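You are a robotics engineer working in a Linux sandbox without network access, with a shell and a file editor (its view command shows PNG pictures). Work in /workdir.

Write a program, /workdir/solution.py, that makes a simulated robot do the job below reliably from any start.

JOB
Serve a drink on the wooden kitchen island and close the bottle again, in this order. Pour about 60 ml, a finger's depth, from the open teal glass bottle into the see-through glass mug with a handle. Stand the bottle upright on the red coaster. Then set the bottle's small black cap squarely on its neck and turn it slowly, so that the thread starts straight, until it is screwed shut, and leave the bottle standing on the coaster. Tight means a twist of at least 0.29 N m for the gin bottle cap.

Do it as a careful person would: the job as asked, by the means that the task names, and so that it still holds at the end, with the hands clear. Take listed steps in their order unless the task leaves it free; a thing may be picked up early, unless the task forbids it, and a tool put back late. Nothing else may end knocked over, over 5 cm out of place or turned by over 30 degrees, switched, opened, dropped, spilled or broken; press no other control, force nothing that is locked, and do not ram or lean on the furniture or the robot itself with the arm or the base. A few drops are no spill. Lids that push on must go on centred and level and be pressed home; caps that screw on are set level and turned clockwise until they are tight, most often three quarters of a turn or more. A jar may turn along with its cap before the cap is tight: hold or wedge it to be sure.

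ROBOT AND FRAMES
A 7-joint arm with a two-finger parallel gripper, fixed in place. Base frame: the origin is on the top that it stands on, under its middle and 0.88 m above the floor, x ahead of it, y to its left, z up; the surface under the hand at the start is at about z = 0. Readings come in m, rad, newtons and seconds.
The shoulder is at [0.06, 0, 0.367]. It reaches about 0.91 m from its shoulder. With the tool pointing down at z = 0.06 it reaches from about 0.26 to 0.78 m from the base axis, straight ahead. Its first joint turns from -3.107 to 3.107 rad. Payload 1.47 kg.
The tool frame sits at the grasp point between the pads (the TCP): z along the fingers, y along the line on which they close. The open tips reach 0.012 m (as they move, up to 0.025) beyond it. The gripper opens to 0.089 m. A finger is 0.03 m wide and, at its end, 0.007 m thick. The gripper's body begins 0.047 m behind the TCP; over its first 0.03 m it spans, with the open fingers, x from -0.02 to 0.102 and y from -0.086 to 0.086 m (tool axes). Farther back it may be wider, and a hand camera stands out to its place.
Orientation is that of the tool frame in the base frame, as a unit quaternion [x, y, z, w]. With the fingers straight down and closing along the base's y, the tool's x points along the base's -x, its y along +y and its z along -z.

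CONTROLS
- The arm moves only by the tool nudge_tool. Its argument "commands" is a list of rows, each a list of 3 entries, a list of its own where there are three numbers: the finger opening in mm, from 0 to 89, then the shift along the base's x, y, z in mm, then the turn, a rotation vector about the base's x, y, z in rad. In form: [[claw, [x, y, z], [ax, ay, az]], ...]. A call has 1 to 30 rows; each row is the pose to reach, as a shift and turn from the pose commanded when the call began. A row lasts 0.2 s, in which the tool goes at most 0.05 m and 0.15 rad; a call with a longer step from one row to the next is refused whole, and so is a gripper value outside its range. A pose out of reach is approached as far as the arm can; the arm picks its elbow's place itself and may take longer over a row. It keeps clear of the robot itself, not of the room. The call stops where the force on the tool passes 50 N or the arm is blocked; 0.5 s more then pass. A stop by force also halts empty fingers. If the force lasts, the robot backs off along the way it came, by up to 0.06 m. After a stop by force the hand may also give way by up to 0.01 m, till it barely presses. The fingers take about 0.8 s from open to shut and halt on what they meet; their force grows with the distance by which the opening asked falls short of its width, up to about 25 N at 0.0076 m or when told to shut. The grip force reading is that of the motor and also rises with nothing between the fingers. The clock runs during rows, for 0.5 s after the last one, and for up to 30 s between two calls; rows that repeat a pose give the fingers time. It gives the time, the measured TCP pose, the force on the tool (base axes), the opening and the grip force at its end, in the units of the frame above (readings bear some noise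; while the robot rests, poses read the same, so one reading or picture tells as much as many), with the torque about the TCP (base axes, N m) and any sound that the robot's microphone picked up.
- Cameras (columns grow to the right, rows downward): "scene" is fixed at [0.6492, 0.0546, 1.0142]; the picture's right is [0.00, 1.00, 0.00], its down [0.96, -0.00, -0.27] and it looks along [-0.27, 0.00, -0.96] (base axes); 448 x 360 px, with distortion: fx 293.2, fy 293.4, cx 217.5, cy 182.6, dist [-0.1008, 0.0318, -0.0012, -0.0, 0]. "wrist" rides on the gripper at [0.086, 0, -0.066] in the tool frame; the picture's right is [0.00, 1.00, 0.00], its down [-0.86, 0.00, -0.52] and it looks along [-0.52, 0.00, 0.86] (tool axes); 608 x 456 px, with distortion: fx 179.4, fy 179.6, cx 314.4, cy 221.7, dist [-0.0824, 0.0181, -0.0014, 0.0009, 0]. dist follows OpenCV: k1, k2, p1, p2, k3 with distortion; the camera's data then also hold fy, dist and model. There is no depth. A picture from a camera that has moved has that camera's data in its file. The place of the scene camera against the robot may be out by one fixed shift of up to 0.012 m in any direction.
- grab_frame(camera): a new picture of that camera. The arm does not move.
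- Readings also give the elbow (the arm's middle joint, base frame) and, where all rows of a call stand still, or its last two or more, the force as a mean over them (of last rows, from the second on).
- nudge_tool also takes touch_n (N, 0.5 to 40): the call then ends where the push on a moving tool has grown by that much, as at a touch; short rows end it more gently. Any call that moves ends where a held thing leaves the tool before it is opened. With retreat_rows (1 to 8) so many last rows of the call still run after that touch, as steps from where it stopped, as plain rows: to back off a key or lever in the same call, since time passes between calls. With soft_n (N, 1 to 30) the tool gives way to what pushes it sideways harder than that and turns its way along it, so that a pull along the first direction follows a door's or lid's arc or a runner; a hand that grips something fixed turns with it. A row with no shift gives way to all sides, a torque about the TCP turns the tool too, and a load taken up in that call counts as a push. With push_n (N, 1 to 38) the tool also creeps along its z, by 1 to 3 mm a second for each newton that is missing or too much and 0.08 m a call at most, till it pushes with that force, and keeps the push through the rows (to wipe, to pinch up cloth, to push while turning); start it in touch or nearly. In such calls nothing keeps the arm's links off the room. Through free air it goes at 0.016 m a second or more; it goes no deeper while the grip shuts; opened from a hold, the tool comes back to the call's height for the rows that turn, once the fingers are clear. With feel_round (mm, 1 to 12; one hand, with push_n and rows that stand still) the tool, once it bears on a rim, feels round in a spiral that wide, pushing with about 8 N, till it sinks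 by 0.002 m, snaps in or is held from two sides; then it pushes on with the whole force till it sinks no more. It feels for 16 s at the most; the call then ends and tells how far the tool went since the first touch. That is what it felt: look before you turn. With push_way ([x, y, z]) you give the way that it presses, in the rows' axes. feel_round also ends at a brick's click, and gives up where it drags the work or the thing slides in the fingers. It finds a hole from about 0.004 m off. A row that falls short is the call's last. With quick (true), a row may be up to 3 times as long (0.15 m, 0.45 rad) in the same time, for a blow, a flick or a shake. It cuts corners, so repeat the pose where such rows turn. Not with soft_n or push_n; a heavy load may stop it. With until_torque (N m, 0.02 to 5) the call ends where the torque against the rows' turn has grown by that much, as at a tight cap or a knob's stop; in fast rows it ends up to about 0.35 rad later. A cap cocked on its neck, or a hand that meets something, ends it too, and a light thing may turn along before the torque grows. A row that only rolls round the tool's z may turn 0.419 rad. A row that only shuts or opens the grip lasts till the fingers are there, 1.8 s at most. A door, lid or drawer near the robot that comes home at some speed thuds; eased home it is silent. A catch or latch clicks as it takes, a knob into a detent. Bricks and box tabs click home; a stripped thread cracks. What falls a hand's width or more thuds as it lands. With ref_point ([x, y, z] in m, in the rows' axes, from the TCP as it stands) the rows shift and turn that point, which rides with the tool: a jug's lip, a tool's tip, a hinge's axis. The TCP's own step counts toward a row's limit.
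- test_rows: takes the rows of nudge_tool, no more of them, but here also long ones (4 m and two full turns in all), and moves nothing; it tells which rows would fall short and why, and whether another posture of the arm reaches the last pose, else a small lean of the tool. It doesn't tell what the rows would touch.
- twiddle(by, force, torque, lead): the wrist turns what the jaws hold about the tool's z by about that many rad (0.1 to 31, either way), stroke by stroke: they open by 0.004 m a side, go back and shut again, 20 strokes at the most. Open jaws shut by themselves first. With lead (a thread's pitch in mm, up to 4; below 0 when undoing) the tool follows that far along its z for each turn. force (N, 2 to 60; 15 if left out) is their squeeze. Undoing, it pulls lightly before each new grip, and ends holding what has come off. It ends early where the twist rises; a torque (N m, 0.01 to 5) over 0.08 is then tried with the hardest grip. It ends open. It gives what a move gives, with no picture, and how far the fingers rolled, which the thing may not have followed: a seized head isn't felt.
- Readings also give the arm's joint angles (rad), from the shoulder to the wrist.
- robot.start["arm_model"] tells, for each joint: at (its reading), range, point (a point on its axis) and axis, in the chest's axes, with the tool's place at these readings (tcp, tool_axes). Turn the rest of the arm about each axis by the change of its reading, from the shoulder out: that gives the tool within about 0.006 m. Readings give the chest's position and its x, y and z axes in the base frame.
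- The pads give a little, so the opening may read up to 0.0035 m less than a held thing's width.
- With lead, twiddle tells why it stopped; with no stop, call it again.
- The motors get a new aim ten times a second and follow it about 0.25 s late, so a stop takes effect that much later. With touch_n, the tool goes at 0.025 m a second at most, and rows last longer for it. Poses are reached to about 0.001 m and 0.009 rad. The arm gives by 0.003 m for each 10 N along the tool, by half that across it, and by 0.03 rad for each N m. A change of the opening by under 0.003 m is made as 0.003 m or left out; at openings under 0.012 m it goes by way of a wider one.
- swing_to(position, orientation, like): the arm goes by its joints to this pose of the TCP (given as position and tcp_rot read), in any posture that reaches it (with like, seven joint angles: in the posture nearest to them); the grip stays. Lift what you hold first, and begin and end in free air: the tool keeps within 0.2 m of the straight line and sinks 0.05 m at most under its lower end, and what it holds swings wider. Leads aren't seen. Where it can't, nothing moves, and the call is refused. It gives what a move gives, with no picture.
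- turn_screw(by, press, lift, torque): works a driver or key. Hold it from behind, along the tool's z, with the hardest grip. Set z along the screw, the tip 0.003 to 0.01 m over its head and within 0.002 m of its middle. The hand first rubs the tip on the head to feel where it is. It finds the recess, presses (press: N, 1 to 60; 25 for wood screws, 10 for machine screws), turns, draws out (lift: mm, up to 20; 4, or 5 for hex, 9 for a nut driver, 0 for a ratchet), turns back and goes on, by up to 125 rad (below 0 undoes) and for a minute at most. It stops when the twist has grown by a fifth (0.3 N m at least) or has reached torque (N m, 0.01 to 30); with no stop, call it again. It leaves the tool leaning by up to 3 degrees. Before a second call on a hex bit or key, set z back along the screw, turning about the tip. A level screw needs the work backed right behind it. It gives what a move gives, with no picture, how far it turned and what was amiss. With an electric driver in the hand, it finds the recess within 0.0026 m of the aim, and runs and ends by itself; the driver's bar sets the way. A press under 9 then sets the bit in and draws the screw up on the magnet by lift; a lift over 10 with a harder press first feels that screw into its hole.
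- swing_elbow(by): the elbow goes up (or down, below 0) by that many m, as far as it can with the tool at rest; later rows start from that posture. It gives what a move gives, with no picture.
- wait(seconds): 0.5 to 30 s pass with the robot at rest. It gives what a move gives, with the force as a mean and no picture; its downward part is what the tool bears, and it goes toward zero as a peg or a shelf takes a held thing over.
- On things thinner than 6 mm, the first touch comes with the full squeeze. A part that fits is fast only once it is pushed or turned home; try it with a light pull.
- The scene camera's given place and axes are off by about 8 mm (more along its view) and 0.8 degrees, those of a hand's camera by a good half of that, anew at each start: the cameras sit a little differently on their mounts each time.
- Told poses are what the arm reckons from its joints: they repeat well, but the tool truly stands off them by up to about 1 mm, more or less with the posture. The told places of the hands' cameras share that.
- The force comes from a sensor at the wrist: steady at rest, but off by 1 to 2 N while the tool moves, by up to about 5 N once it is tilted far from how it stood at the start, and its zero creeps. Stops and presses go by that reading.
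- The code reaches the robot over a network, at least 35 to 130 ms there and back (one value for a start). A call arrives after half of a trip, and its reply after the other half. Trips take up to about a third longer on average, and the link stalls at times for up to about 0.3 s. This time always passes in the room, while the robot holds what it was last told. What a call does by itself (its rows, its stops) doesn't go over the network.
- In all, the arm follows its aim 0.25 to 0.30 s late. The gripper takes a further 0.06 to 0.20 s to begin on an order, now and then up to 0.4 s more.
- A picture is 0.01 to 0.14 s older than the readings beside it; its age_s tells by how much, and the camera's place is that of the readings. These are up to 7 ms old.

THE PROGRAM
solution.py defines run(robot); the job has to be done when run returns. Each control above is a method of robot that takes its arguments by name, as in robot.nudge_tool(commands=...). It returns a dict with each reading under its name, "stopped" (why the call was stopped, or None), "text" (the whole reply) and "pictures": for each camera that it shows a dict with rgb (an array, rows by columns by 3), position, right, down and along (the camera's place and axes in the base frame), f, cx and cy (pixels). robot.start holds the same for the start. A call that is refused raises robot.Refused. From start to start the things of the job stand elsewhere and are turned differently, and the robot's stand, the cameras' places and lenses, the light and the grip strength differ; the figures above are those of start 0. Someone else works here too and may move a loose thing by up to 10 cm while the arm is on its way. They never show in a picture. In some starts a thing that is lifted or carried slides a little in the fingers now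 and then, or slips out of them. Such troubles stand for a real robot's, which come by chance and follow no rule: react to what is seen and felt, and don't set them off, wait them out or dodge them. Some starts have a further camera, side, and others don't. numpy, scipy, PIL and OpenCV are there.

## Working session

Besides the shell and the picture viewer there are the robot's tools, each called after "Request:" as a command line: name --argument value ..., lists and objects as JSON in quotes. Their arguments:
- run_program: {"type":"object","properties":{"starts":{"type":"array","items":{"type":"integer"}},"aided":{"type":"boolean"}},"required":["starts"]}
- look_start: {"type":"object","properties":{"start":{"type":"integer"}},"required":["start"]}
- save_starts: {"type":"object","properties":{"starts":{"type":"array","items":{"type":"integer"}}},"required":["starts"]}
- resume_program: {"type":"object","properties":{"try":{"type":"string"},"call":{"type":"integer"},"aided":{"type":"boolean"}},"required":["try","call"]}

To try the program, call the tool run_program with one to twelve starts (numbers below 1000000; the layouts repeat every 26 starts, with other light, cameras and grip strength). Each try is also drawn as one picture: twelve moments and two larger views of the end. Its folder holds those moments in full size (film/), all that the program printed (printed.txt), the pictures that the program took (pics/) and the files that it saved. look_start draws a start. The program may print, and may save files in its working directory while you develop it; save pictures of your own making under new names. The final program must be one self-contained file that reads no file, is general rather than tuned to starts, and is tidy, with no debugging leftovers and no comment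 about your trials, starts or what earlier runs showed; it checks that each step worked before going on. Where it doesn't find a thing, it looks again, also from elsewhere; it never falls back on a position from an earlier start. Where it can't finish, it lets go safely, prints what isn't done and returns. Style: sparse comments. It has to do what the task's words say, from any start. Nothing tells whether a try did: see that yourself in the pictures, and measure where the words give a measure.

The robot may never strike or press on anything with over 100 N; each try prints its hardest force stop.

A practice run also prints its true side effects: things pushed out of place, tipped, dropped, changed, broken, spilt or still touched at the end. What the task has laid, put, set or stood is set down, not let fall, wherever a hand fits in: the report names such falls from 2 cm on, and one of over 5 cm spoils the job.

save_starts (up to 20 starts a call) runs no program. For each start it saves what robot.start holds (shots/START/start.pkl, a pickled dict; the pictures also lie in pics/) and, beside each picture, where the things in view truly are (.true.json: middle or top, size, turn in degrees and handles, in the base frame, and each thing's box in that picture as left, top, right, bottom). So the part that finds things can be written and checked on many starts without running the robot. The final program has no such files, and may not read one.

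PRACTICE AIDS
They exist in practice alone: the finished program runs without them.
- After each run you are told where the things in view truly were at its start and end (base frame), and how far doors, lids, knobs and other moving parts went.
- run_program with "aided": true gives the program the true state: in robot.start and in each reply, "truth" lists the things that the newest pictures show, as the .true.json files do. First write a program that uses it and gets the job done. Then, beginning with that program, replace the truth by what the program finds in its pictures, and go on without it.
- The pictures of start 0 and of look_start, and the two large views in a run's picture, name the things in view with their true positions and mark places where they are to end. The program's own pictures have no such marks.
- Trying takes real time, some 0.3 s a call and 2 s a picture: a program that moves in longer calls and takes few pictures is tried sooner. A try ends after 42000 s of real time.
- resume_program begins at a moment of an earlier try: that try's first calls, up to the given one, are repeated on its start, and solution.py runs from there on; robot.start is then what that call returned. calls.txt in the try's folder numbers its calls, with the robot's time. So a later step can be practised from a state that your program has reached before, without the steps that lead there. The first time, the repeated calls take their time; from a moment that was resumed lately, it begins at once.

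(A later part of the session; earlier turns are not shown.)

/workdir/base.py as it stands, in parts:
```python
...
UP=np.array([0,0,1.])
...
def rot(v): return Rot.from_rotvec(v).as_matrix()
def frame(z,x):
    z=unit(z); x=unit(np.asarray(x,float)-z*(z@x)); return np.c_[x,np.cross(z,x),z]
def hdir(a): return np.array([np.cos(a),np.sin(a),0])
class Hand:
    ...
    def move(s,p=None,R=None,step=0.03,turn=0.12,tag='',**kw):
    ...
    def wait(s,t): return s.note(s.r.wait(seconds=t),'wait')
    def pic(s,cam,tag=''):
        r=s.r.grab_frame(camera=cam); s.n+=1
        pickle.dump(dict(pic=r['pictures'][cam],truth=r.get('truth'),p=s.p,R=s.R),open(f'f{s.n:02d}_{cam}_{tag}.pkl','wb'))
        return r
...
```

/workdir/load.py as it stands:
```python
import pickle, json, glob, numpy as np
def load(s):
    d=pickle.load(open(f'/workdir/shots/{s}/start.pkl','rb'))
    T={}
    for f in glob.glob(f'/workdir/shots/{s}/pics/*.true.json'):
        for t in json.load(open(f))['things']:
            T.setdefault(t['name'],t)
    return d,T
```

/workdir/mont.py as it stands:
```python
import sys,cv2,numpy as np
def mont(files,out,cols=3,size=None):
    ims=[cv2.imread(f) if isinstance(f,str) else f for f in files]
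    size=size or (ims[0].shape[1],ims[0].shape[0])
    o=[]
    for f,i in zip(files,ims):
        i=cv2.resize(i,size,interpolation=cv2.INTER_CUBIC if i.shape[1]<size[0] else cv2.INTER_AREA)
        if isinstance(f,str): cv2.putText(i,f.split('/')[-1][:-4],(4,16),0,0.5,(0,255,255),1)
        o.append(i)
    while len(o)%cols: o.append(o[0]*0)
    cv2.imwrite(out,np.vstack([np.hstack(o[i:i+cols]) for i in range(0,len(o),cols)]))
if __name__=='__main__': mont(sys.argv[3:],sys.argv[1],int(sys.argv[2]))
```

```bash
cd /workdir; d=$(ls -d runs/* | tail -1); cut -c1-300 $d/printed.txt | grep -v '^$' | sed 's/rot \[[^]]*\]//'; ls $d/pics | grep png
```

```text
 t 2.8 p [0.4411, -0.0343, 0.4394]  F [0.2, 0.1, 0.0] T [-0.02, 0.03, 0.0] w 0.0889 0.1 q [0.977, -0.531, -0.81, 2.03, -0.38, 1.503, -1.374] 
 t 5.6 p [0.441, -0.0342, 0.4396]  F [-0.2, 0.0, 0.0] T [-0.02, -0.03, 0.01] w 0.0889 0.1 q [0.681, -0.415, -0.616, 2.039, -0.239, 1.454, -0.103] 
swing t 7.3 p [0.4498, 0.0502, 0.42]  F [0.1, 0.2, 0.2] T [-0.03, 0.03, -0.01] w 0.0889 0.0 q [0.026, -0.693, 0.117, 2.569, 0.009, 0.738, 0.129] 
swing t 10.7 p [0.5637, 0.1366, 0.3381]  F [-1.1, -1.6, 0.4] T [0.04, 0.04, 0.29] w 0.0889 0.1 q [0.738, 0.394, 0.03, 2.075, -1.499, 1.639, 2.473] 
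 t 13.0 p [0.5637, 0.1379, 0.1182]  F [-1.2, -1.1, 0.6] T [0.06, 0.05, 0.27] w 0.0889 0.1 q [0.75, 0.972, 0.014, 1.838, -1.496, 1.609, 2.813] 
 t 13.8 p [0.5632, 0.1365, 0.1179]  F [-1.1, -1.3, 0.6] T [0.07, 0.05, 0.26] w 0.0889 0.0 q [0.747, 0.969, 0.014, 1.843, -1.497, 1.606, 2.815] 
 t 19.4 p [0.6376, 0.0423, 0.1177]  F [-1.0, -1.3, 1.1] T [0.12, 0.1, 0.24] w 0.0889 0.1 q [0.599, 0.984, -0.115, 1.82, -1.67, 1.433, 2.815] 
   mean 22.1 [-1.12, -1.3, 1.01] [0.11, 0.11, 0.22] 0.0889 []
    gin bottle [0.638 0.043 0.122] 0 -86.0 in tool [ 0.0044 -0.0007  0.0001] {}
grip t 24.0 p [0.6377, 0.043, 0.1176]  F [-1.2, -1.8, 0.1] T [-0.07, -0.13, 0.28] w 0.0828 24.6 q [0.599, 0.984, -0.115, 1.819, -1.672, 1.433, 2.813] 
    gin bottle [0.638 0.043 0.122] 0 -87.0 in tool [ 0.0044 -0.0002  0.0002] {}
 t 25.8 p [0.6375, 0.0433, 0.1374]  F [-1.1, -1.3, -6.3] T [0.06, 0.05, 0.25] w 0.0828 24.7 q [0.604, 0.927, -0.119, 1.857, -1.672, 1.429, 2.793] 
    gin bottle [0.638 0.043 0.141] 0 -87.0 in tool [ 0.0036 -0.0002  0.0006] {}
   mean 28.4 [-1.29, -1.29, -6.19] [0.09, 0.08, 0.3] 0.0828 []
    gin bottle [0.638 0.043 0.142] 0 -87.0 in tool [ 0.0043 -0.0004  0.0007] {}
    gin bottle [0.638 0.043 0.142] 0 -87.0 in tool [ 0.0043 -0.0004  0.0007] {}
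 t 30.0 p [0.6373, 0.0431, 0.1679]  F [-1.1, -1.2, -6.5] T [0.05, 0.04, 0.25] w 0.0828 25.0 q [0.607, 0.84, -0.126, 1.909, -1.676, 1.424, 2.758] 
    gin bottle [0.638 0.043 0.172] 0 -87.0 in tool [ 0.0041 -0.0005  0.0005] {}
   mean 35.7 [-1.24, -1.21, -6.4] [0.06, 0.05, 0.27] 0.0828 []
    gin bottle [0.638 0.043 0.171] 0 -87.0 in tool [ 0.0034 -0.0003  0.0005] {}
   mean 46.3 [-1.27, -1.2, -6.37] [0.05, 0.04, 0.27] 0.0828 []
    gin bottle [0.638 0.043 0.171] 0 -87.0 in tool [ 0.0034 -0.0003  0.0005] {}
    gin bottle [0.638 0.043 0.171] 0 -87.0 in tool [ 0.0034 -0.0003  0.0005] {}
 t 48.6 p [0.6373, 0.0426, 0.2675]  F [-1.4, -1.4, -6.2] T [0.07, 0.08, 0.3] w 0.0828 24.4 q [0.62, 0.572, -0.143, 2.026, -1.682, 1.412, 2.609] 
    gin bottle [0.638 0.043 0.271] 0 -87.0 in tool [ 0.0035 -0.0008  0.0001] {}
 t 54.5 p [0.3121, 0.2154, 0.2552]  F [-1.2, -1.0, -7.0] T [-0.13, -0.07, -0.03] w 0.0824 24.4 q [0.668, 0.939, -0.065, 1.351, 0.143, 2.424, 2.601] 
    gin bottle [0.312 0.214 0.257] 34 179.0 in tool [0.0021 0.0001 0.0008] {}
50 t 57.1 p [0.317, 0.2067, 0.1678]  F [-1.0, -0.7, -6.7] T [-0.15, -0.14, -0.04] w 0.0824 24.3 q [0.604, 1.131, 0.012, 1.272, 0.087, 2.309, 2.339] 
   mean 59.8 [-1.21, -1.19, -6.95] [-0.17, -0.09, -0.08] 0.0824 []
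   mean 62.4 [-1.21, -1.18, -6.92] [-0.15, -0.13, -0.05] 0.0824 []
    gin bottle [0.317 0.205 0.169] 50 -174.0 in tool [ 0.0018  0.0002 -0.    ] {}
60 t 64.0 p [0.3115, 0.2166, 0.15]  F [-1.1, -1.2, -6.8] T [-0.18, -0.12, -0.07] w 0.0824 24.1 q [0.581, 1.18, 0.068, 1.237, 0.089, 2.29, 2.217] 
   mean 66.6 [-1.05, -1.05, -6.84] [-0.18, -0.11, -0.05] 0.0824 []
   mean 69.2 [-1.08, -1.07, -6.85] [-0.17, -0.13, -0.05] 0.0824 []
    gin bottle [0.312 0.215 0.151] 60 -169.0 in tool [ 0.0018 -0.      0.0003] {}
70 t 70.9 p [0.3077, 0.2215, 0.133]  F [-1.1, -1.0, -7.1] T [-0.2, -0.1, -0.04] w 0.0824 24.6 q [0.555, 1.223, 0.12, 1.213, 0.073, 2.267, 2.08] 
   mean 73.5 [-1.2, -0.98, -6.83] [-0.18, -0.14, -0.02] 0.0824 []
   mean 76.2 [-1.22, -0.97, -6.82] [-0.19, -0.13, -0.01] 0.0824 []
    gin bottle [0.308 0.22  0.134] 70 -163.0 in tool [0.0018 0.0006 0.0005] {}
80 t 77.8 p [0.3055, 0.2248, 0.1255]  F [-1.3, -1.1, -7.0] T [-0.18, -0.11, -0.03] w 0.0824 24.6 q [0.513, 1.26, 0.195, 1.189, 0.044, 2.267, 1.962] 
   mean 80.4 [-1.15, -1.07, -6.89] [-0.17, -0.09, -0.03] 0.0824 []
   mean 83.1 [-1.18, -1.09, -6.9] [-0.16, -0.12, -0.03] 0.0824 []
    gin bottle [0.306 0.223 0.126] 80 -156.0 in tool [0.0019 0.0004 0.0005] {}
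85 t 84.3 p [0.3055, 0.2251, 0.1284]  F [-1.1, -1.2, -6.5] T [-0.14, -0.11, -0.07] w 0.0824 24.0 q [0.494, 1.248, 0.222, 1.203, 0.031, 2.258, 1.888] 
   mean 86.9 [-1.04, -1.0, -6.83] [-0.15, -0.11, -0.04] 0.0824 []
   mean 89.5 [-1.02, -1.01, -6.84] [-0.15, -0.09, -0.04] 0.0824 []
    gin bottle [0.306 0.223 0.129] 85 -152.0 in tool [0.002  0.0006 0.0007] {}
90 t 90.8 p [0.3063, 0.2237, 0.1388]  F [-1.1, -1.1, -7.0] T [-0.13, -0.07, -0.07] w 0.0824 23.8 q [0.473, 1.225, 0.248, 1.222, 0.023, 2.269, 1.819] 
   mean 93.4 [-1.15, -0.95, -6.99] [-0.12, -0.08, -0.05] 0.0824 []
   mean 96.0 [-1.12, -0.96, -6.99] [-0.13, -0.08, -0.05] 0.0824 []
    gin bottle [0.307 0.222 0.139] 90 -148.0 in tool [0.0018 0.0003 0.0004] {}
93 t 97.0 p [0.3063, 0.2247, 0.1456]  F [-1.3, -1.1, -6.9] T [-0.11, -0.08, -0.04] w 0.0824 24.2 q [0.463, 1.213, 0.262, 1.229, 0.021, 2.278, 1.78] 
   mean 99.7 [-1.27, -0.95, -7.0] [-0.12, -0.07, -0.04] 0.0824 []
   mean 102.3 [-1.28, -0.97, -7.02] [-0.11, -0.06, -0.04] 0.0824 []
    gin bottle [0.307 0.223 0.145] 93 -146.0 in tool [ 0.0019 -0.0003  0.0002] {}
96 t 103.3 p [0.3069, 0.2218, 0.1524]  F [-1.1, -1.0, -7.1] T [-0.1, -0.02, -0.04] w 0.0824 24.3 q [0.445, 1.196, 0.281, 1.25, 0.012, 2.281, 1.73] 
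   mean 105.9 [-1.12, -1.11, -6.84] [-0.08, -0.07, -0.06] 0.0824 []
   mean 108.5 [-1.13, -1.11, -6.74] [-0.08, -0.07, -0.06] 0.0824 []
    gin bottle [0.308 0.22  0.152] 96 -144.0 in tool [ 0.0021 -0.0001 -0.    ] {}
99 t 109.6 p [0.3084, 0.2212, 0.158]  F [-1.3, -0.9, -6.7] T [-0.08, -0.03, -0.03] w 0.0824 24.4 q [0.431, 1.185, 0.295, 1.255, 0.005, 2.286, 1.686] 
   mean 112.2 [-1.15, -0.95, -6.53] [-0.07, -0.05, -0.03] 0.0824 []
   mean 114.8 [-1.16, -0.96, -6.3] [-0.09, -0.03, -0.05] 0.0824 []
    gin bottle [0.309 0.219 0.158] 99 -141.0 in tool [0.0023 0.0005 0.0004] {}
102 t 115.8 p [0.309, 0.2191, 0.1643]  F [-1.4, -1.5, -6.2] T [-0.06, -0.03, -0.08] w 0.0824 24.0 q [0.417, 1.171, 0.311, 1.269, 0.0, 2.292, 1.646] 
   mean 118.5 [-1.19, -1.01, -5.7] [-0.04, -0.08, -0.03] 0.0824 []
   mean 121.1 [-1.19, -1.01, -5.58] [-0.04, -0.08, -0.06] 0.0824 []
    gin bottle [0.31  0.217 0.164] 102 -139.0 in tool [0.002  0.0001 0.0002] {}
105 t 122.1 p [0.3105, 0.2175, 0.1709]  F [-1.1, -1.2, -5.8] T [-0.07, -0.03, -0.07] w 0.0824 23.9 q [0.401, 1.152, 0.325, 1.285, -0.007, 2.292, 1.604] 
   mean 124.7 [-1.06, -1.03, -5.74] [-0.08, -0.04, -0.07] 0.0824 []
   mean 127.3 [-1.06, -1.06, -5.67] [-0.07, -0.05, -0.07] 0.0824 []
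    gin bottle [0.311 0.216 0.17 ] 105 -137.0 in tool [ 0.0018 -0.0003  0.0002] {}
80 t 130.4 p [0.3061, 0.2245, 0.1252]  F [-0.9, -0.9, -5.3] T [-0.1, -0.09, -0.05] w 0.0824 24.5 q [0.527, 1.262, 0.175, 1.182, 0.052, 2.272, 1.943] 
   mean 133.1 [-0.96, -1.04, -5.44] [-0.09, -0.12, -0.08] 0.0824 []
   mean 135.7 [-0.96, -1.05, -5.43] [-0.09, -0.11, -0.07] 0.0824 []
    gin bottle [0.306 0.223 0.125] 80 -156.0 in tool [ 0.0015 -0.0001  0.0005] {}
70 t 137.4 p [0.3073, 0.2224, 0.1329]  F [-0.8, -1.0, -5.6] T [-0.11, -0.04, -0.07] w 0.0814 21.2 q [0.545, 1.225, 0.141, 1.211, 0.063, 2.265, 2.091] 
   mean 140.0 [-0.94, -1.01, -5.54] [-0.1, -0.05, -0.05] 0.0814 []
   mean 142.6 [-0.94, -1.0, -5.53] [-0.11, -0.05, -0.06] 0.0814 []
    gin bottle [0.309 0.222 0.134] 70 -165.0 in tool [ 0.0016  0.0007 -0.0013] {}
    glass mug [0.376 0.108 0.05 ] 0 84.0 in tool [ 0.0969 -0.1237  0.0002] {}
time_s: 142.6
position: [0.3072, 0.2224, 0.1328]
tcp_rot: [0.546, -0.451, -0.235, 0.666]
wrist_force: [-0.9, -1.1, -5.5]
mean force: [-0.94, -1.0, -5.53]
wrist_torque: [-0.11, -0.05, -0.06]
gripper_width: 0.0814
grasp_force: 21.6
joint angles: [0.545, 1.225, 0.14, 1.213, 0.065, 2.265, 2.094]
elbow: [0.3068, 0.158, 0.417]
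chest position: [-0.0001, 0.0, 0.367]
chest axes: [[1.0, 0.0, -0.0001], [0.0, 1.0, 0.0], [0.0001, 0.0, 1.0]]
000_scene.png
000_wrist.png
009_wrist.png
014_wrist.png
018_wrist.png
024_wrist.png
028_wrist.png
029_scene.png
074_wrist.png
075_scene.png
083_scene.png
```

```bash
cd /workdir; d=runs/006_start0; python3 mont.py view/m.png 3 $d/pics/{009,018,028,074}_wrist.png $d/pics/{075,083}_scene.png; sed -n '24,30p' $d/calls.txt
```

```text
24 59.8 s wait
25 62.4 s wait
26 64.0 s nudge_tool
27 66.6 s wait
28 69.2 s wait
29 70.9 s nudge_tool
30 73.5 s wait
```

View /workdir/view/m.png

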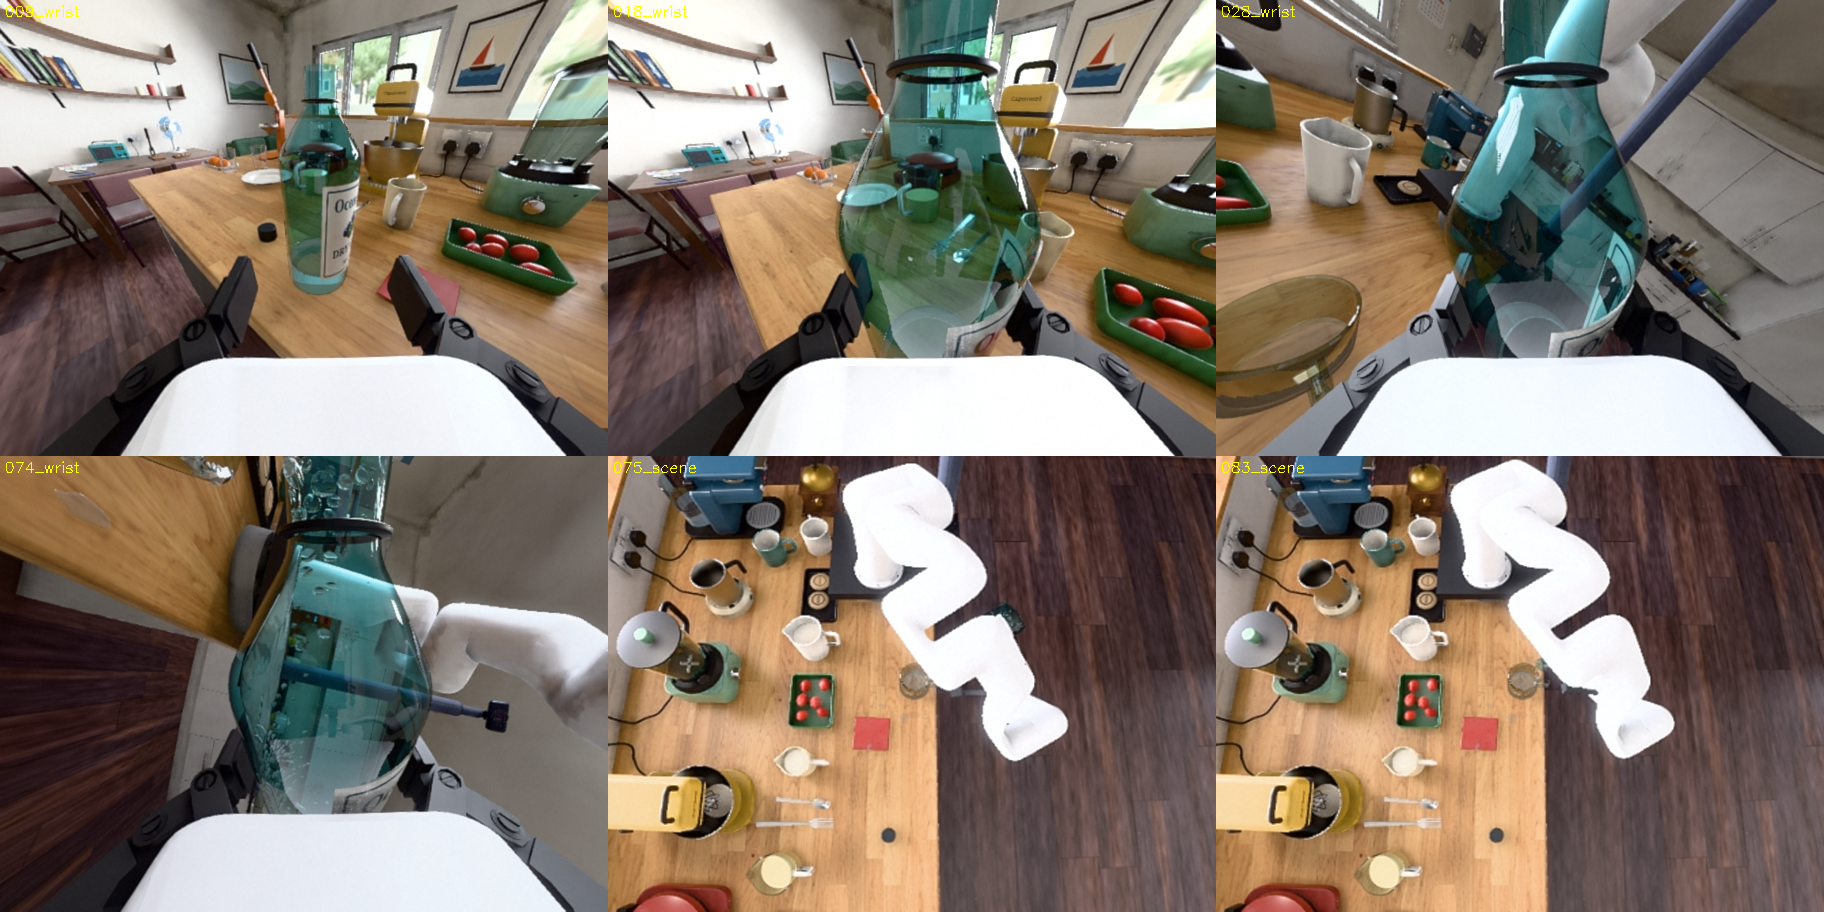

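```bash
cd /workdir; python3 - <<'E'
import cv2
from mont import mont
d='runs/006_start0/pics/'
a=cv2.imread(d+'009_wrist.png')[50:310,190:450]
b=cv2.imread(d+'074_wrist.png')[0:360,20:440]
c=cv2.imread(d+'075_scene.png')[140:250,170:280]
e=cv2.imread(d+'083_scene.png')[140:250,170:280]
mont([a,b,c,e],'view/m.png',2,(760,700))
E
```

```text
(no output)
```

View /workdir/view/m.png

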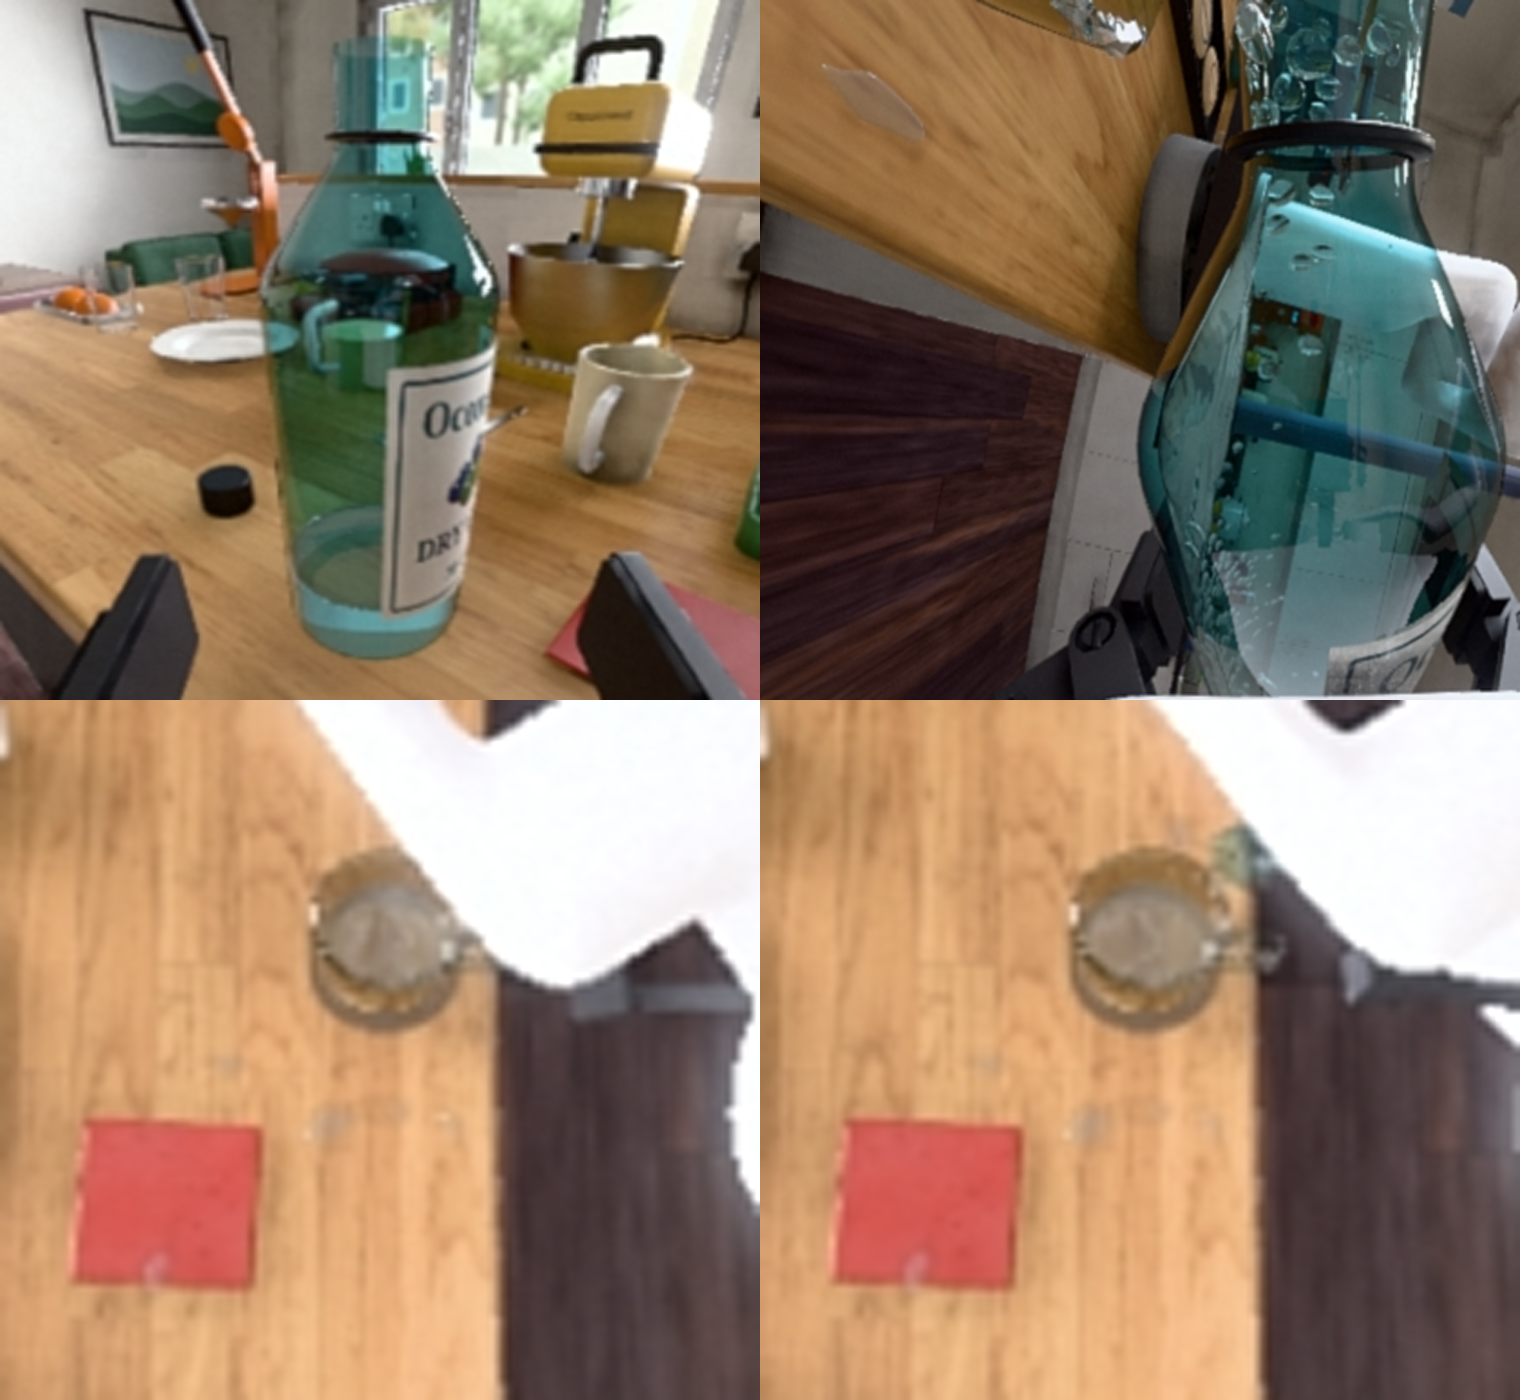

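```bash
cd /workdir; cat kin.py base.py > solution.py; cat >> solution.py <<'E'
def run(robot):
    h=Hand(robot); h.claw=0
    m=np.array([0.376,0.108,0.05])
    psi=-2.6; d=hdir(psi+np.pi/2); R0=frame(hdir(psi),UP); L=0.1235
    def pose(deg):
        th=np.radians(deg)
        R=R0@rot([0,0,-th]); side=np.cos(th)*d-np.sin(th)*UP
        lip=np.array([m[0],m[1],0.112])-0.018*d
        p=lip-R[:,0]*L-0.0145*side
        p[2]=max(p[2],0.125+0.1*max(0,1.3-th))
        return p,R
    def W(t):
        r=robot.wait(seconds=t); h.last=r; return r['time_s'],r['mean force'][2]
    def step(deg,n=1):
        p,R=pose(deg); dd=(p-h.p)*1000; w=Rot.from_matrix(R@h.R.T).as_rotvec()
        h.last=robot.nudge_tool(commands=[[0,(dd*(i+1)/n).tolist(),(w*(i+1)/n).tolist()] for i in range(n)])
    h.move(*pose(85),step=0.01,turn=0.05)
    print('rest',[W(0.5) for i in range(8)])
    for k in range(4):
        h.last=robot.nudge_tool(commands=[[0,[0,0,0],[0,0,0]]]*3); print('still',h.last.get('mean force'),W(1))
    for amp in (1,4):
        o=[]
        for k in range(8):
            h.last=robot.nudge_tool(commands=[[0,[0,0,amp],[0,0,0]],[0,[0,0,0],[0,0,0]]]); o.append(W(1)[1])
        print('jiggle',amp,o)
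    step(90,4)
    w0=np.mean(o)
    for deg in np.arange(91,104,1.0):
        step(deg)
        o=[W(0.5) for i in range(4)]
        print(deg,round(np.degrees(np.arccos(h.R[2,0])),2),o)
        if o[-1][1]-w0>0.52: break
    step(85,5)
    o=[]
    for k in range(8):
        h.last=robot.nudge_tool(commands=[[0,[0,0,4],[0,0,0]],[0,[0,0,0],[0,0,0]]]); o.append(W(1)[1])
    print('after',o)
    h.move(h.p+[0,0,0.03],pose(60)[1],step=0.01,turn=0.06)
    h.move(np.r_[m[:2]-0.10*hdir(psi)-0.075*d,0.17],pose(0)[1],step=0.015,turn=0.08)
    h.pic('wrist');h.pic('scene')
    print('\n'*2500)
E
```

```text
(no output)
```

Request:
resume_program --try "runs/006_start0" --call 29 --aided true

```text
start 0: the program crashed; ended at 205 s after 108 calls; force stops 0; side effects: gin bottle tipped; gin bottle is still touched; picture: runs/007_start0/film.png
truly, at the start (base frame, m): gin bottle middle [0.638, 0.043, 0.122], turned -86.0 degrees; glass mug middle [0.376, 0.108, 0.05], turned 84.0 degrees; coaster middle [0.507, -0.016, 0.003], turned -93.0 degrees; strawberry middle [0.452, -0.141, 0.015], turned -105.0 degrees; strawberry middle [0.425, -0.161, 0.016], turned 22.0 degrees; strawberry middle [0.373, -0.139, 0.015], turned -3.0 degrees; milk jug middle [0.26, -0.162, 0.065], turned 90.0 degrees; cream jug middle [0.59, -0.173, 0.045], turned 90.0 degrees; strawberry middle [0.417, -0.195, 0.017], turned -13.0 degrees; punnet middle [0.42, -0.17, 0.015], turned 0.0 degrees; strawberry middle [0.461, -0.194, 0.016], turned -20.0 degrees; strawberry middle [0.378, -0.189, 0.017], turned 1.0 degrees; blender lid middle [0.35, -0.45, 0.3], turned 180.0 degrees
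truly, at the end (base frame, m): gin bottle middle [0.305, 0.23, 0.156], turned -172.0 degrees; glass mug middle [0.376, 0.108, 0.05], turned 84.0 degrees; coaster middle [0.507, -0.016, 0.003], turned -93.0 degrees; strawberry middle [0.373, -0.139, 0.015], turned -3.0 degrees; milk jug middle [0.26, -0.162, 0.065], turned 90.0 degrees; strawberry middle [0.452, -0.141, 0.015], turned -105.0 degrees; strawberry middle [0.425, -0.161, 0.016], turned 22.0 degrees; punnet middle [0.42, -0.17, 0.015], turned 0.0 degrees; strawberry middle [0.378, -0.189, 0.017], turned 1.0 degrees
truly, parts that move: mixer whisk turns from 0 (shut) to 360 (open) degrees: -0 at the start, -0 to -0 on the way, -0 at the end
 t 72.8 p [0.3025, 0.2298, 0.1253] rot [0.6, -0.374, -0.322, 0.629] F [-1.1, -0.9, -6.8] T [-0.15, -0.11, -0.04] w 0.0824 23.7 q [0.503, 1.264, 0.225, 1.187, 0.04, 2.262, 1.895] 
rest [(73.9, -6.69), (75.0, -6.66), (76.1, -6.67), (77.2, -6.67), (78.3, -6.68), (79.4, -6.68), (80.5, -6.69), (81.7, -6.69)]
still [-1.13, -0.88, -6.68] (84.5, -6.69)
still [-1.13, -0.86, -6.69] (87.4, -6.7)
still [-1.09, -0.88, -6.69] (90.2, -6.7)
still [-1.11, -0.88, -6.7] (93.1, -6.72)
jiggle 1 [-6.76, -6.75, -6.77, -6.75, -6.73, -6.72, -6.73, -6.7]
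jiggle 4 [-6.92, -6.92, -6.94, -6.88, -6.89, -6.89, -6.83, -6.8]
91.0 90.87 [(139.2, -6.79), (140.3, -6.78), (141.4, -6.77), (142.5, -6.77)]
92.0 92.29 [(144.5, -6.8), (145.6, -6.81), (146.8, -6.81), (147.9, -6.81)]
93.0 92.8 [(149.8, -6.99), (150.9, -6.97), (152.1, -6.96), (153.2, -6.98)]
94.0 93.84 [(155.2, -7.12), (156.3, -7.11), (157.4, -7.12), (158.5, -7.11)]
95.0 95.37 [(160.5, -7.01), (161.6, -7.0), (162.8, -6.98), (163.9, -6.94)]
96.0 95.91 [(165.8, -6.76), (166.9, -6.73), (168.1, -6.71), (169.2, -6.69)]
97.0 96.9 [(171.1, -6.59), (172.2, -6.54), (173.4, -6.49), (174.5, -6.47)]
98.0 97.96 [(176.4, -6.45), (177.6, -6.4), (178.7, -6.37), (179.8, -6.34)]
after [-6.26, -6.22, -6.37, -6.34, -6.28, -6.27, -6.3, -6.3]
 t 204.9 p [0.3021, 0.2303, 0.1545] rot [0.505, -0.495, -0.177, 0.685] F [-1.5, -0.9, -7.0] T [-0.17, -0.03, -0.01] w 0.0814 21.0 q [0.595, 1.171, 0.087, 1.243, 0.115, 2.29, 2.25] 
Traceback (most recent call last):
  File "solution.py", line 129, in run
    h.move(np.r_[m[:2]-0.10*hdir(psi)-0.075*d,0.17],pose(0)[1],step=0.015,turn=0.08)
                 ~~~~~^~~~~~~~~~~~~~~
ValueError: operands could not be broadcast together with shapes (2,) (3,)
```

```bash
cd /workdir; d=$(ls -d runs/* | tail -1); cut -c1-300 $d/printed.txt | grep -v '^$' | sed 's/rot \[[^]]*\]//'; ls $d/pics | grep png
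```

```text
 t 72.8 p [0.3025, 0.2298, 0.1253]  F [-1.1, -0.9, -6.8] T [-0.15, -0.11, -0.04] w 0.0824 23.7 q [0.503, 1.264, 0.225, 1.187, 0.04, 2.262, 1.895] 
rest [(73.9, -6.69), (75.0, -6.66), (76.1, -6.67), (77.2, -6.67), (78.3, -6.68), (79.4, -6.68), (80.5, -6.69), (81.7, -6.69)]
still [-1.13, -0.88, -6.68] (84.5, -6.69)
still [-1.13, -0.86, -6.69] (87.4, -6.7)
still [-1.09, -0.88, -6.69] (90.2, -6.7)
still [-1.11, -0.88, -6.7] (93.1, -6.72)
jiggle 1 [-6.76, -6.75, -6.77, -6.75, -6.73, -6.72, -6.73, -6.7]
jiggle 4 [-6.92, -6.92, -6.94, -6.88, -6.89, -6.89, -6.83, -6.8]
91.0 90.87 [(139.2, -6.79), (140.3, -6.78), (141.4, -6.77), (142.5, -6.77)]
92.0 92.29 [(144.5, -6.8), (145.6, -6.81), (146.8, -6.81), (147.9, -6.81)]
93.0 92.8 [(149.8, -6.99), (150.9, -6.97), (152.1, -6.96), (153.2, -6.98)]
94.0 93.84 [(155.2, -7.12), (156.3, -7.11), (157.4, -7.12), (158.5, -7.11)]
95.0 95.37 [(160.5, -7.01), (161.6, -7.0), (162.8, -6.98), (163.9, -6.94)]
96.0 95.91 [(165.8, -6.76), (166.9, -6.73), (168.1, -6.71), (169.2, -6.69)]
97.0 96.9 [(171.1, -6.59), (172.2, -6.54), (173.4, -6.49), (174.5, -6.47)]
98.0 97.96 [(176.4, -6.45), (177.6, -6.4), (178.7, -6.37), (179.8, -6.34)]
after [-6.26, -6.22, -6.37, -6.34, -6.28, -6.27, -6.3, -6.3]
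 t 204.9 p [0.3021, 0.2303, 0.1545]  F [-1.5, -0.9, -7.0] T [-0.17, -0.03, -0.01] w 0.0814 21.0 q [0.595, 1.171, 0.087, 1.243, 0.115, 2.29, 2.25] 
Traceback (most recent call last):
  File "solution.py", line 129, in run
    h.move(np.r_[m[:2]-0.10*hdir(psi)-0.075*d,0.17],pose(0)[1],step=0.015,turn=0.08)
                 ~~~~~^~~~~~~~~~~~~~~
ValueError: operands could not be broadcast together with shapes (2,) (3,) ls: cannot access 'runs/007_start0/pics': No such file or directory
```

```bash
cd /workdir; ls runs/007_start0/film; python3 - <<'E'
import cv2,glob
from mont import mont
f=sorted(glob.glob('runs/007_start0/film/*'))
print(cv2.imread(f[0]).shape)
mont([cv2.imread(f[i])[130:270,150:290] for i in (3,9,11)],'view/m.png',3,(560,560))
E
```

```text
00_0s.png
01_19s.png
02_36s.png
03_60s.png
04_73s.png
05_90s.png
06_101s.png
07_120s.png
08_133s.png
09_156s.png
10_174s.png
11_205s.png
(400, 640, 3)
```

View /workdir/view/m.png

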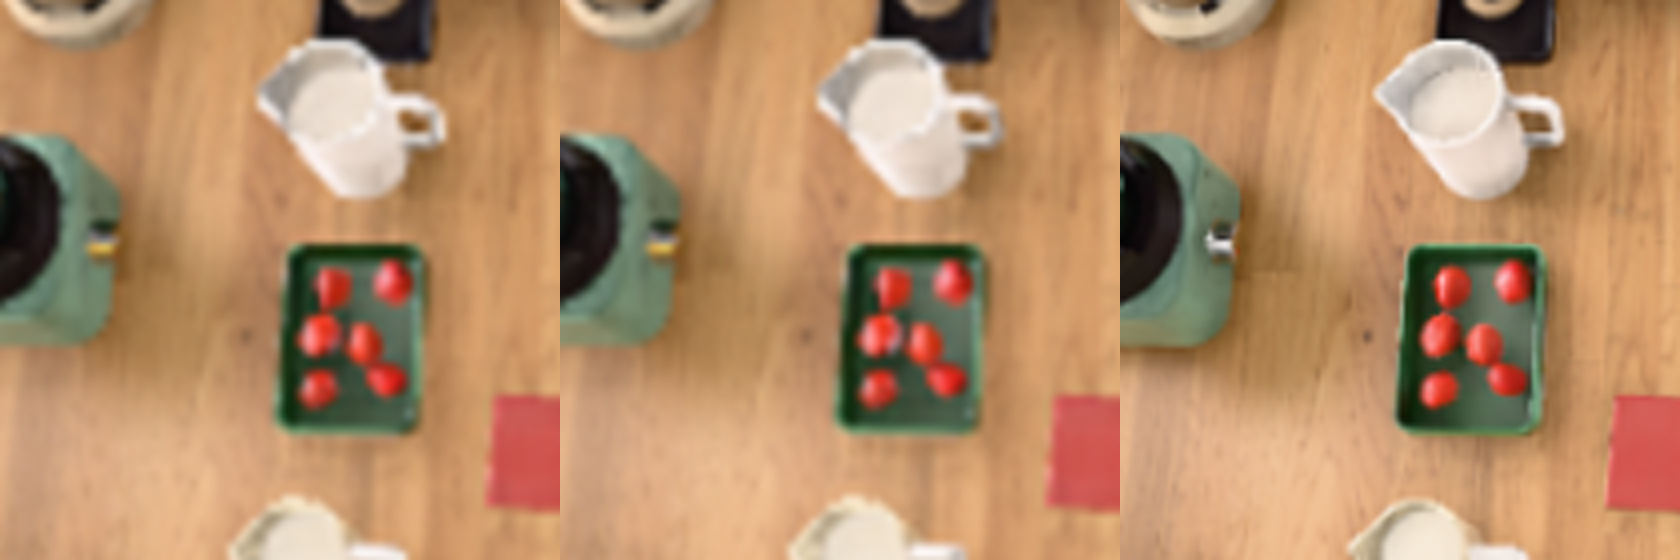

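```bash
cd /workdir; python3 - <<'E'
import cv2,glob
from mont import mont
f=sorted(glob.glob('runs/007_start0/film/*'))
mont([cv2.imread(f[i])[150:290,260:400] for i in (3,11)],'view/m.png',2,(560,560))
E
python3 - <<'E'
import sys; sys.path.insert(0,'/workdir')
from load import *
import cv2
np.set_printoptions(precision=3,suppress=True)
def rays(p,uv):
    K=np.array([[p['f'],0,p['cx']],[0,p['fy'],p['cy']],[0,0,1]])
    n=cv2.undistortPoints(np.array(uv,float).reshape(-1,1,2),K,p['dist']).reshape(-1,2)
    return n[:,:1]*p['right']+n[:,1:]*p['down']+p['along']
for s in range(26):
    d,T=load(s); p=d['pictures']['scene']; g=p['rgb'].max(2)
    b=np.array(T['gin bottle']['centre']); c=np.array(T['coaster']['centre'])
    yaw={15:-0.785,20:-0.785,23:0.785}.get(s,0)
    bl=cv2.GaussianBlur(g.astype(np.float32),(0,0),2); 
    ring=cv2.erode(cv2.morphologyEx(bl,cv2.MORPH_CLOSE,np.ones((21,21))),np.ones((3,3)))-bl
    H,W=g.shape; uv=np.stack(np.meshgrid(np.arange(W),np.arange(H)),-1).reshape(-1,2)
    r=rays(p,uv); P=p['position']+r*((0.024-p['position'][2])/r[:,2:])
    u=P[:,0]*np.cos(yaw)+P[:,1]*np.sin(yaw); v=-P[:,0]*np.sin(yaw)+P[:,1]*np.cos(yaw)
    ok=(u>0.45)&(v>-0.1)&(v<0.16)&(u<1)&(np.linalg.norm(P[:,:2]-b[:2],axis=1)>0.06)
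    i=np.argmax(ring.ravel()*ok); k=P[i]
    print(s,'cap',k[:2],'r',round(np.hypot(k[0]-0.06,k[1]),3),'d bottle',round(np.linalg.norm(k[:2]-b[:2]),3),'d coaster',round(np.linalg.norm(k[:2]-c[:2]),3),'coaster',c[:2], 'bottle r',round(np.hypot(b[0]-0.06,b[1]),3))
E
```

```text
0 cap [0.764 0.018] r 0.704 d bottle 0.129 d coaster 0.259 coaster [ 0.507 -0.016] bottle r 0.58
1 cap [0.76  0.044] r 0.702 d bottle 0.145 d coaster 0.253 coaster [0.514 0.102] bottle r 0.588
2 cap [0.752 0.03 ] r 0.692 d bottle 0.097 d coaster 0.238 coaster [0.514 0.028] bottle r 0.62
3 cap [0.727 0.044] r 0.669 d bottle 0.121 d coaster 0.237 coaster [0.502 0.116] bottle r 0.549
4 cap [0.747 0.023] r 0.688 d bottle 0.129 d coaster 0.103 coaster [0.662 0.082] bottle r 0.585
5 cap [0.787 0.029] r 0.728 d bottle 0.14 d coaster 0.279 coaster [0.508 0.041] bottle r 0.593
6 cap [0.713 0.025] r 0.654 d bottle 0.115 d coaster 0.249 coaster [0.466 0.059] bottle r 0.591
7 cap [0.771 0.01 ] r 0.712 d bottle 0.114 d coaster 0.289 coaster [ 0.486 -0.035] bottle r 0.599
8 cap [0.776 0.02 ] r 0.716 d bottle 0.117 d coaster 0.266 coaster [0.516 0.077] bottle r 0.604
9 cap [0.771 0.036] r 0.712 d bottle 0.139 d coaster 0.269 coaster [0.512 0.108] bottle r 0.591
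10 cap [0.773 0.028] r 0.714 d bottle 0.159 d coaster 0.277 coaster [ 0.5  -0.02] bottle r 0.569
11 cap [0.767 0.016] r 0.707 d bottle 0.089 d coaster 0.243 coaster [0.524 0.011] bottle r 0.72
12 cap [0.782 0.042] r 0.723 d bottle 0.284 d coaster 0.293 coaster [ 0.504 -0.05 ] bottle r 0.458
13 cap [0.752 0.038] r 0.693 d bottle 0.116 d coaster 0.247 coaster [ 0.51  -0.014] bottle r 0.589
14 cap [0.767 0.025] r 0.708 d bottle 0.175 d coaster 0.29 coaster [ 0.487 -0.049] bottle r 0.549
15 cap [ 0.546 -0.47 ] r 0.676 d bottle 0.089 d coaster 0.369 coaster [ 0.29  -0.205] bottle r 0.588
16 cap [0.773 0.033] r 0.714 d bottle 0.114 d coaster 0.147 coaster [ 0.638 -0.025] bottle r 0.64
17 cap [0.735 0.03 ] r 0.676 d bottle 0.1 d coaster 0.333 coaster [ 0.408 -0.034] bottle r 0.576
18 cap [0.753 0.034] r 0.694 d bottle 0.104 d coaster 0.237 coaster [ 0.523 -0.024] bottle r 0.622
19 cap [0.772 0.044] r 0.714 d bottle 0.136 d coaster 0.414 coaster [ 0.369 -0.049] bottle r 0.578
20 cap [ 0.566 -0.525] r 0.729 d bottle 0.106 d coaster 0.325 coaster [ 0.371 -0.264] bottle r 0.819
21 cap [0.763 0.017] r 0.704 d bottle 0.097 d coaster 0.23 coaster [ 0.54  -0.038] bottle r 0.714
22 cap [0.754 0.045] r 0.696 d bottle 0.127 d coaster 0.266 coaster [0.489 0.067] bottle r 0.598
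23 cap [0.494 0.547] r 0.698 d bottle 0.13 d coaster 0.294 coaster [0.27  0.356] bottle r 0.597
24 cap [0.766 0.024] r 0.706 d bottle 0.127 d coaster 0.274 coaster [0.492 0.02 ] bottle r 0.607
25 cap [0.755 0.022] r 0.696 d bottle 0.139 d coaster 0.251 coaster [0.505 0.01 ] bottle r 0.572
```

View /workdir/view/m.png

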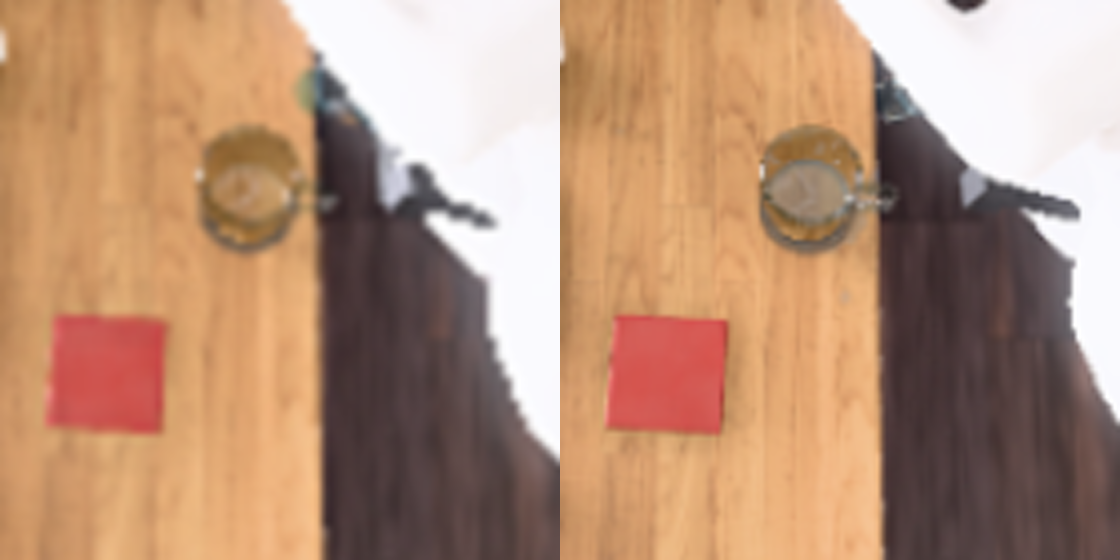

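```bash
cd /workdir; cat > cam.py <<'E'
import numpy as np, cv2, json
def rays(p,uv):
    K=np.array([[p['f'],0,p['cx']],[0,p['fy'],p['cy']],[0,0,1]])
    n=cv2.undistortPointsIter(np.array(uv,float).reshape(-1,1,2),K,np.array(p['dist'],float),None,None,(3,30,1e-9)).reshape(-1,2)
    return n[:,:1]*np.array(p['right'])+n[:,1:]*np.array(p['down'])+np.array(p['along'])
def proj(p,P):
    d=np.asarray(P,float)-p['position']; z=d@np.array(p['along']); x=d@np.array(p['right'])/z; y=d@np.array(p['down'])/z
    k1,k2,p1,p2,k3=p['dist']; r=x*x+y*y; g=1+r*(k1+r*(k2+r*k3))
    return np.stack([p['cx']+p['f']*(x*g+2*p1*x*y+p2*(r+2*x*x)),p['cy']+p['fy']*(y*g+p1*(r+2*y*y)+2*p2*x*y)],-1)
def warp(p,P):
    uv=proj(p,P).astype(np.float32); return cv2.remap(p['rgb'],uv[...,0],uv[...,1],cv2.INTER_CUBIC)
def loadpic(f):
    p=json.load(open(f[:-4]+'.json')); p={k:(np.array(v) if isinstance(v,list) else v) for k,v in p.items()}; p['rgb']=cv2.imread(f)[:,:,::-1].copy(); return p
E
python3 - <<'E'
from load import *; from cam import *; from mont import mont
ims=[]
for s in (1,2,5,8,12,15,20,22):
    d,T=load(s); p=d['pictures']['scene']
    X,Y=np.meshgrid(np.arange(-0.2,0.5,0.0015),np.arange(-0.3,0.4,0.0015),indexing='ij')
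    im=warp(p,np.stack([X,Y,X*0+0.1],-1))[:,:,::-1].copy()
    for k in range(8):
        cv2.line(im,(0,int(k*0.1/0.0015)),(500,int(k*0.1/0.0015)),(0,255,0) if k!=2 else (0,0,255),1); cv2.line(im,(int(k*0.1/0.0015),0),(int(k*0.1/0.0015),500),(0,255,0) if k!=3 else (0,0,255),1)
    ims.append(im)
mont(ims,'view/m.png',4)
ims=[]
for f in ('runs/005_start0/pics/018_wrist.png','runs/006_start0/pics/009_wrist.png','runs/005_start0/pics/021_wrist.png'):
    p=loadpic(f); b=np.array([0.638,0.043,0]); n=b-p['position']; n[2]=0; n/=np.linalg.norm(n); r=np.cross(n,[0,0,1])
    Z,S=np.meshgrid(np.arange(0.26,-0.01,-0.0003),np.arange(-0.06,0.06,0.0003),indexing='ij')
    im=warp(p,b+S[...,None]*r+Z[...,None]*np.array([0,0,1]))[:,:,::-1].copy()
    for z in range(0,260,10):
        y=int((0.26-z/1000)/0.0003); cv2.line(im,(0,y),(25,y),(0,0,255),1); cv2.putText(im,str(z),(26,y+4),0,0.4,(0,0,255),1)
    for k in range(-60,60,10): cv2.line(im,(int((k+60)/0.3),0),(int((k+60)/0.3),25),(0,0,255),1)
    ims.append(im)
mont(ims,'view/m2.png',3)
E
```

```text
(no output)
```

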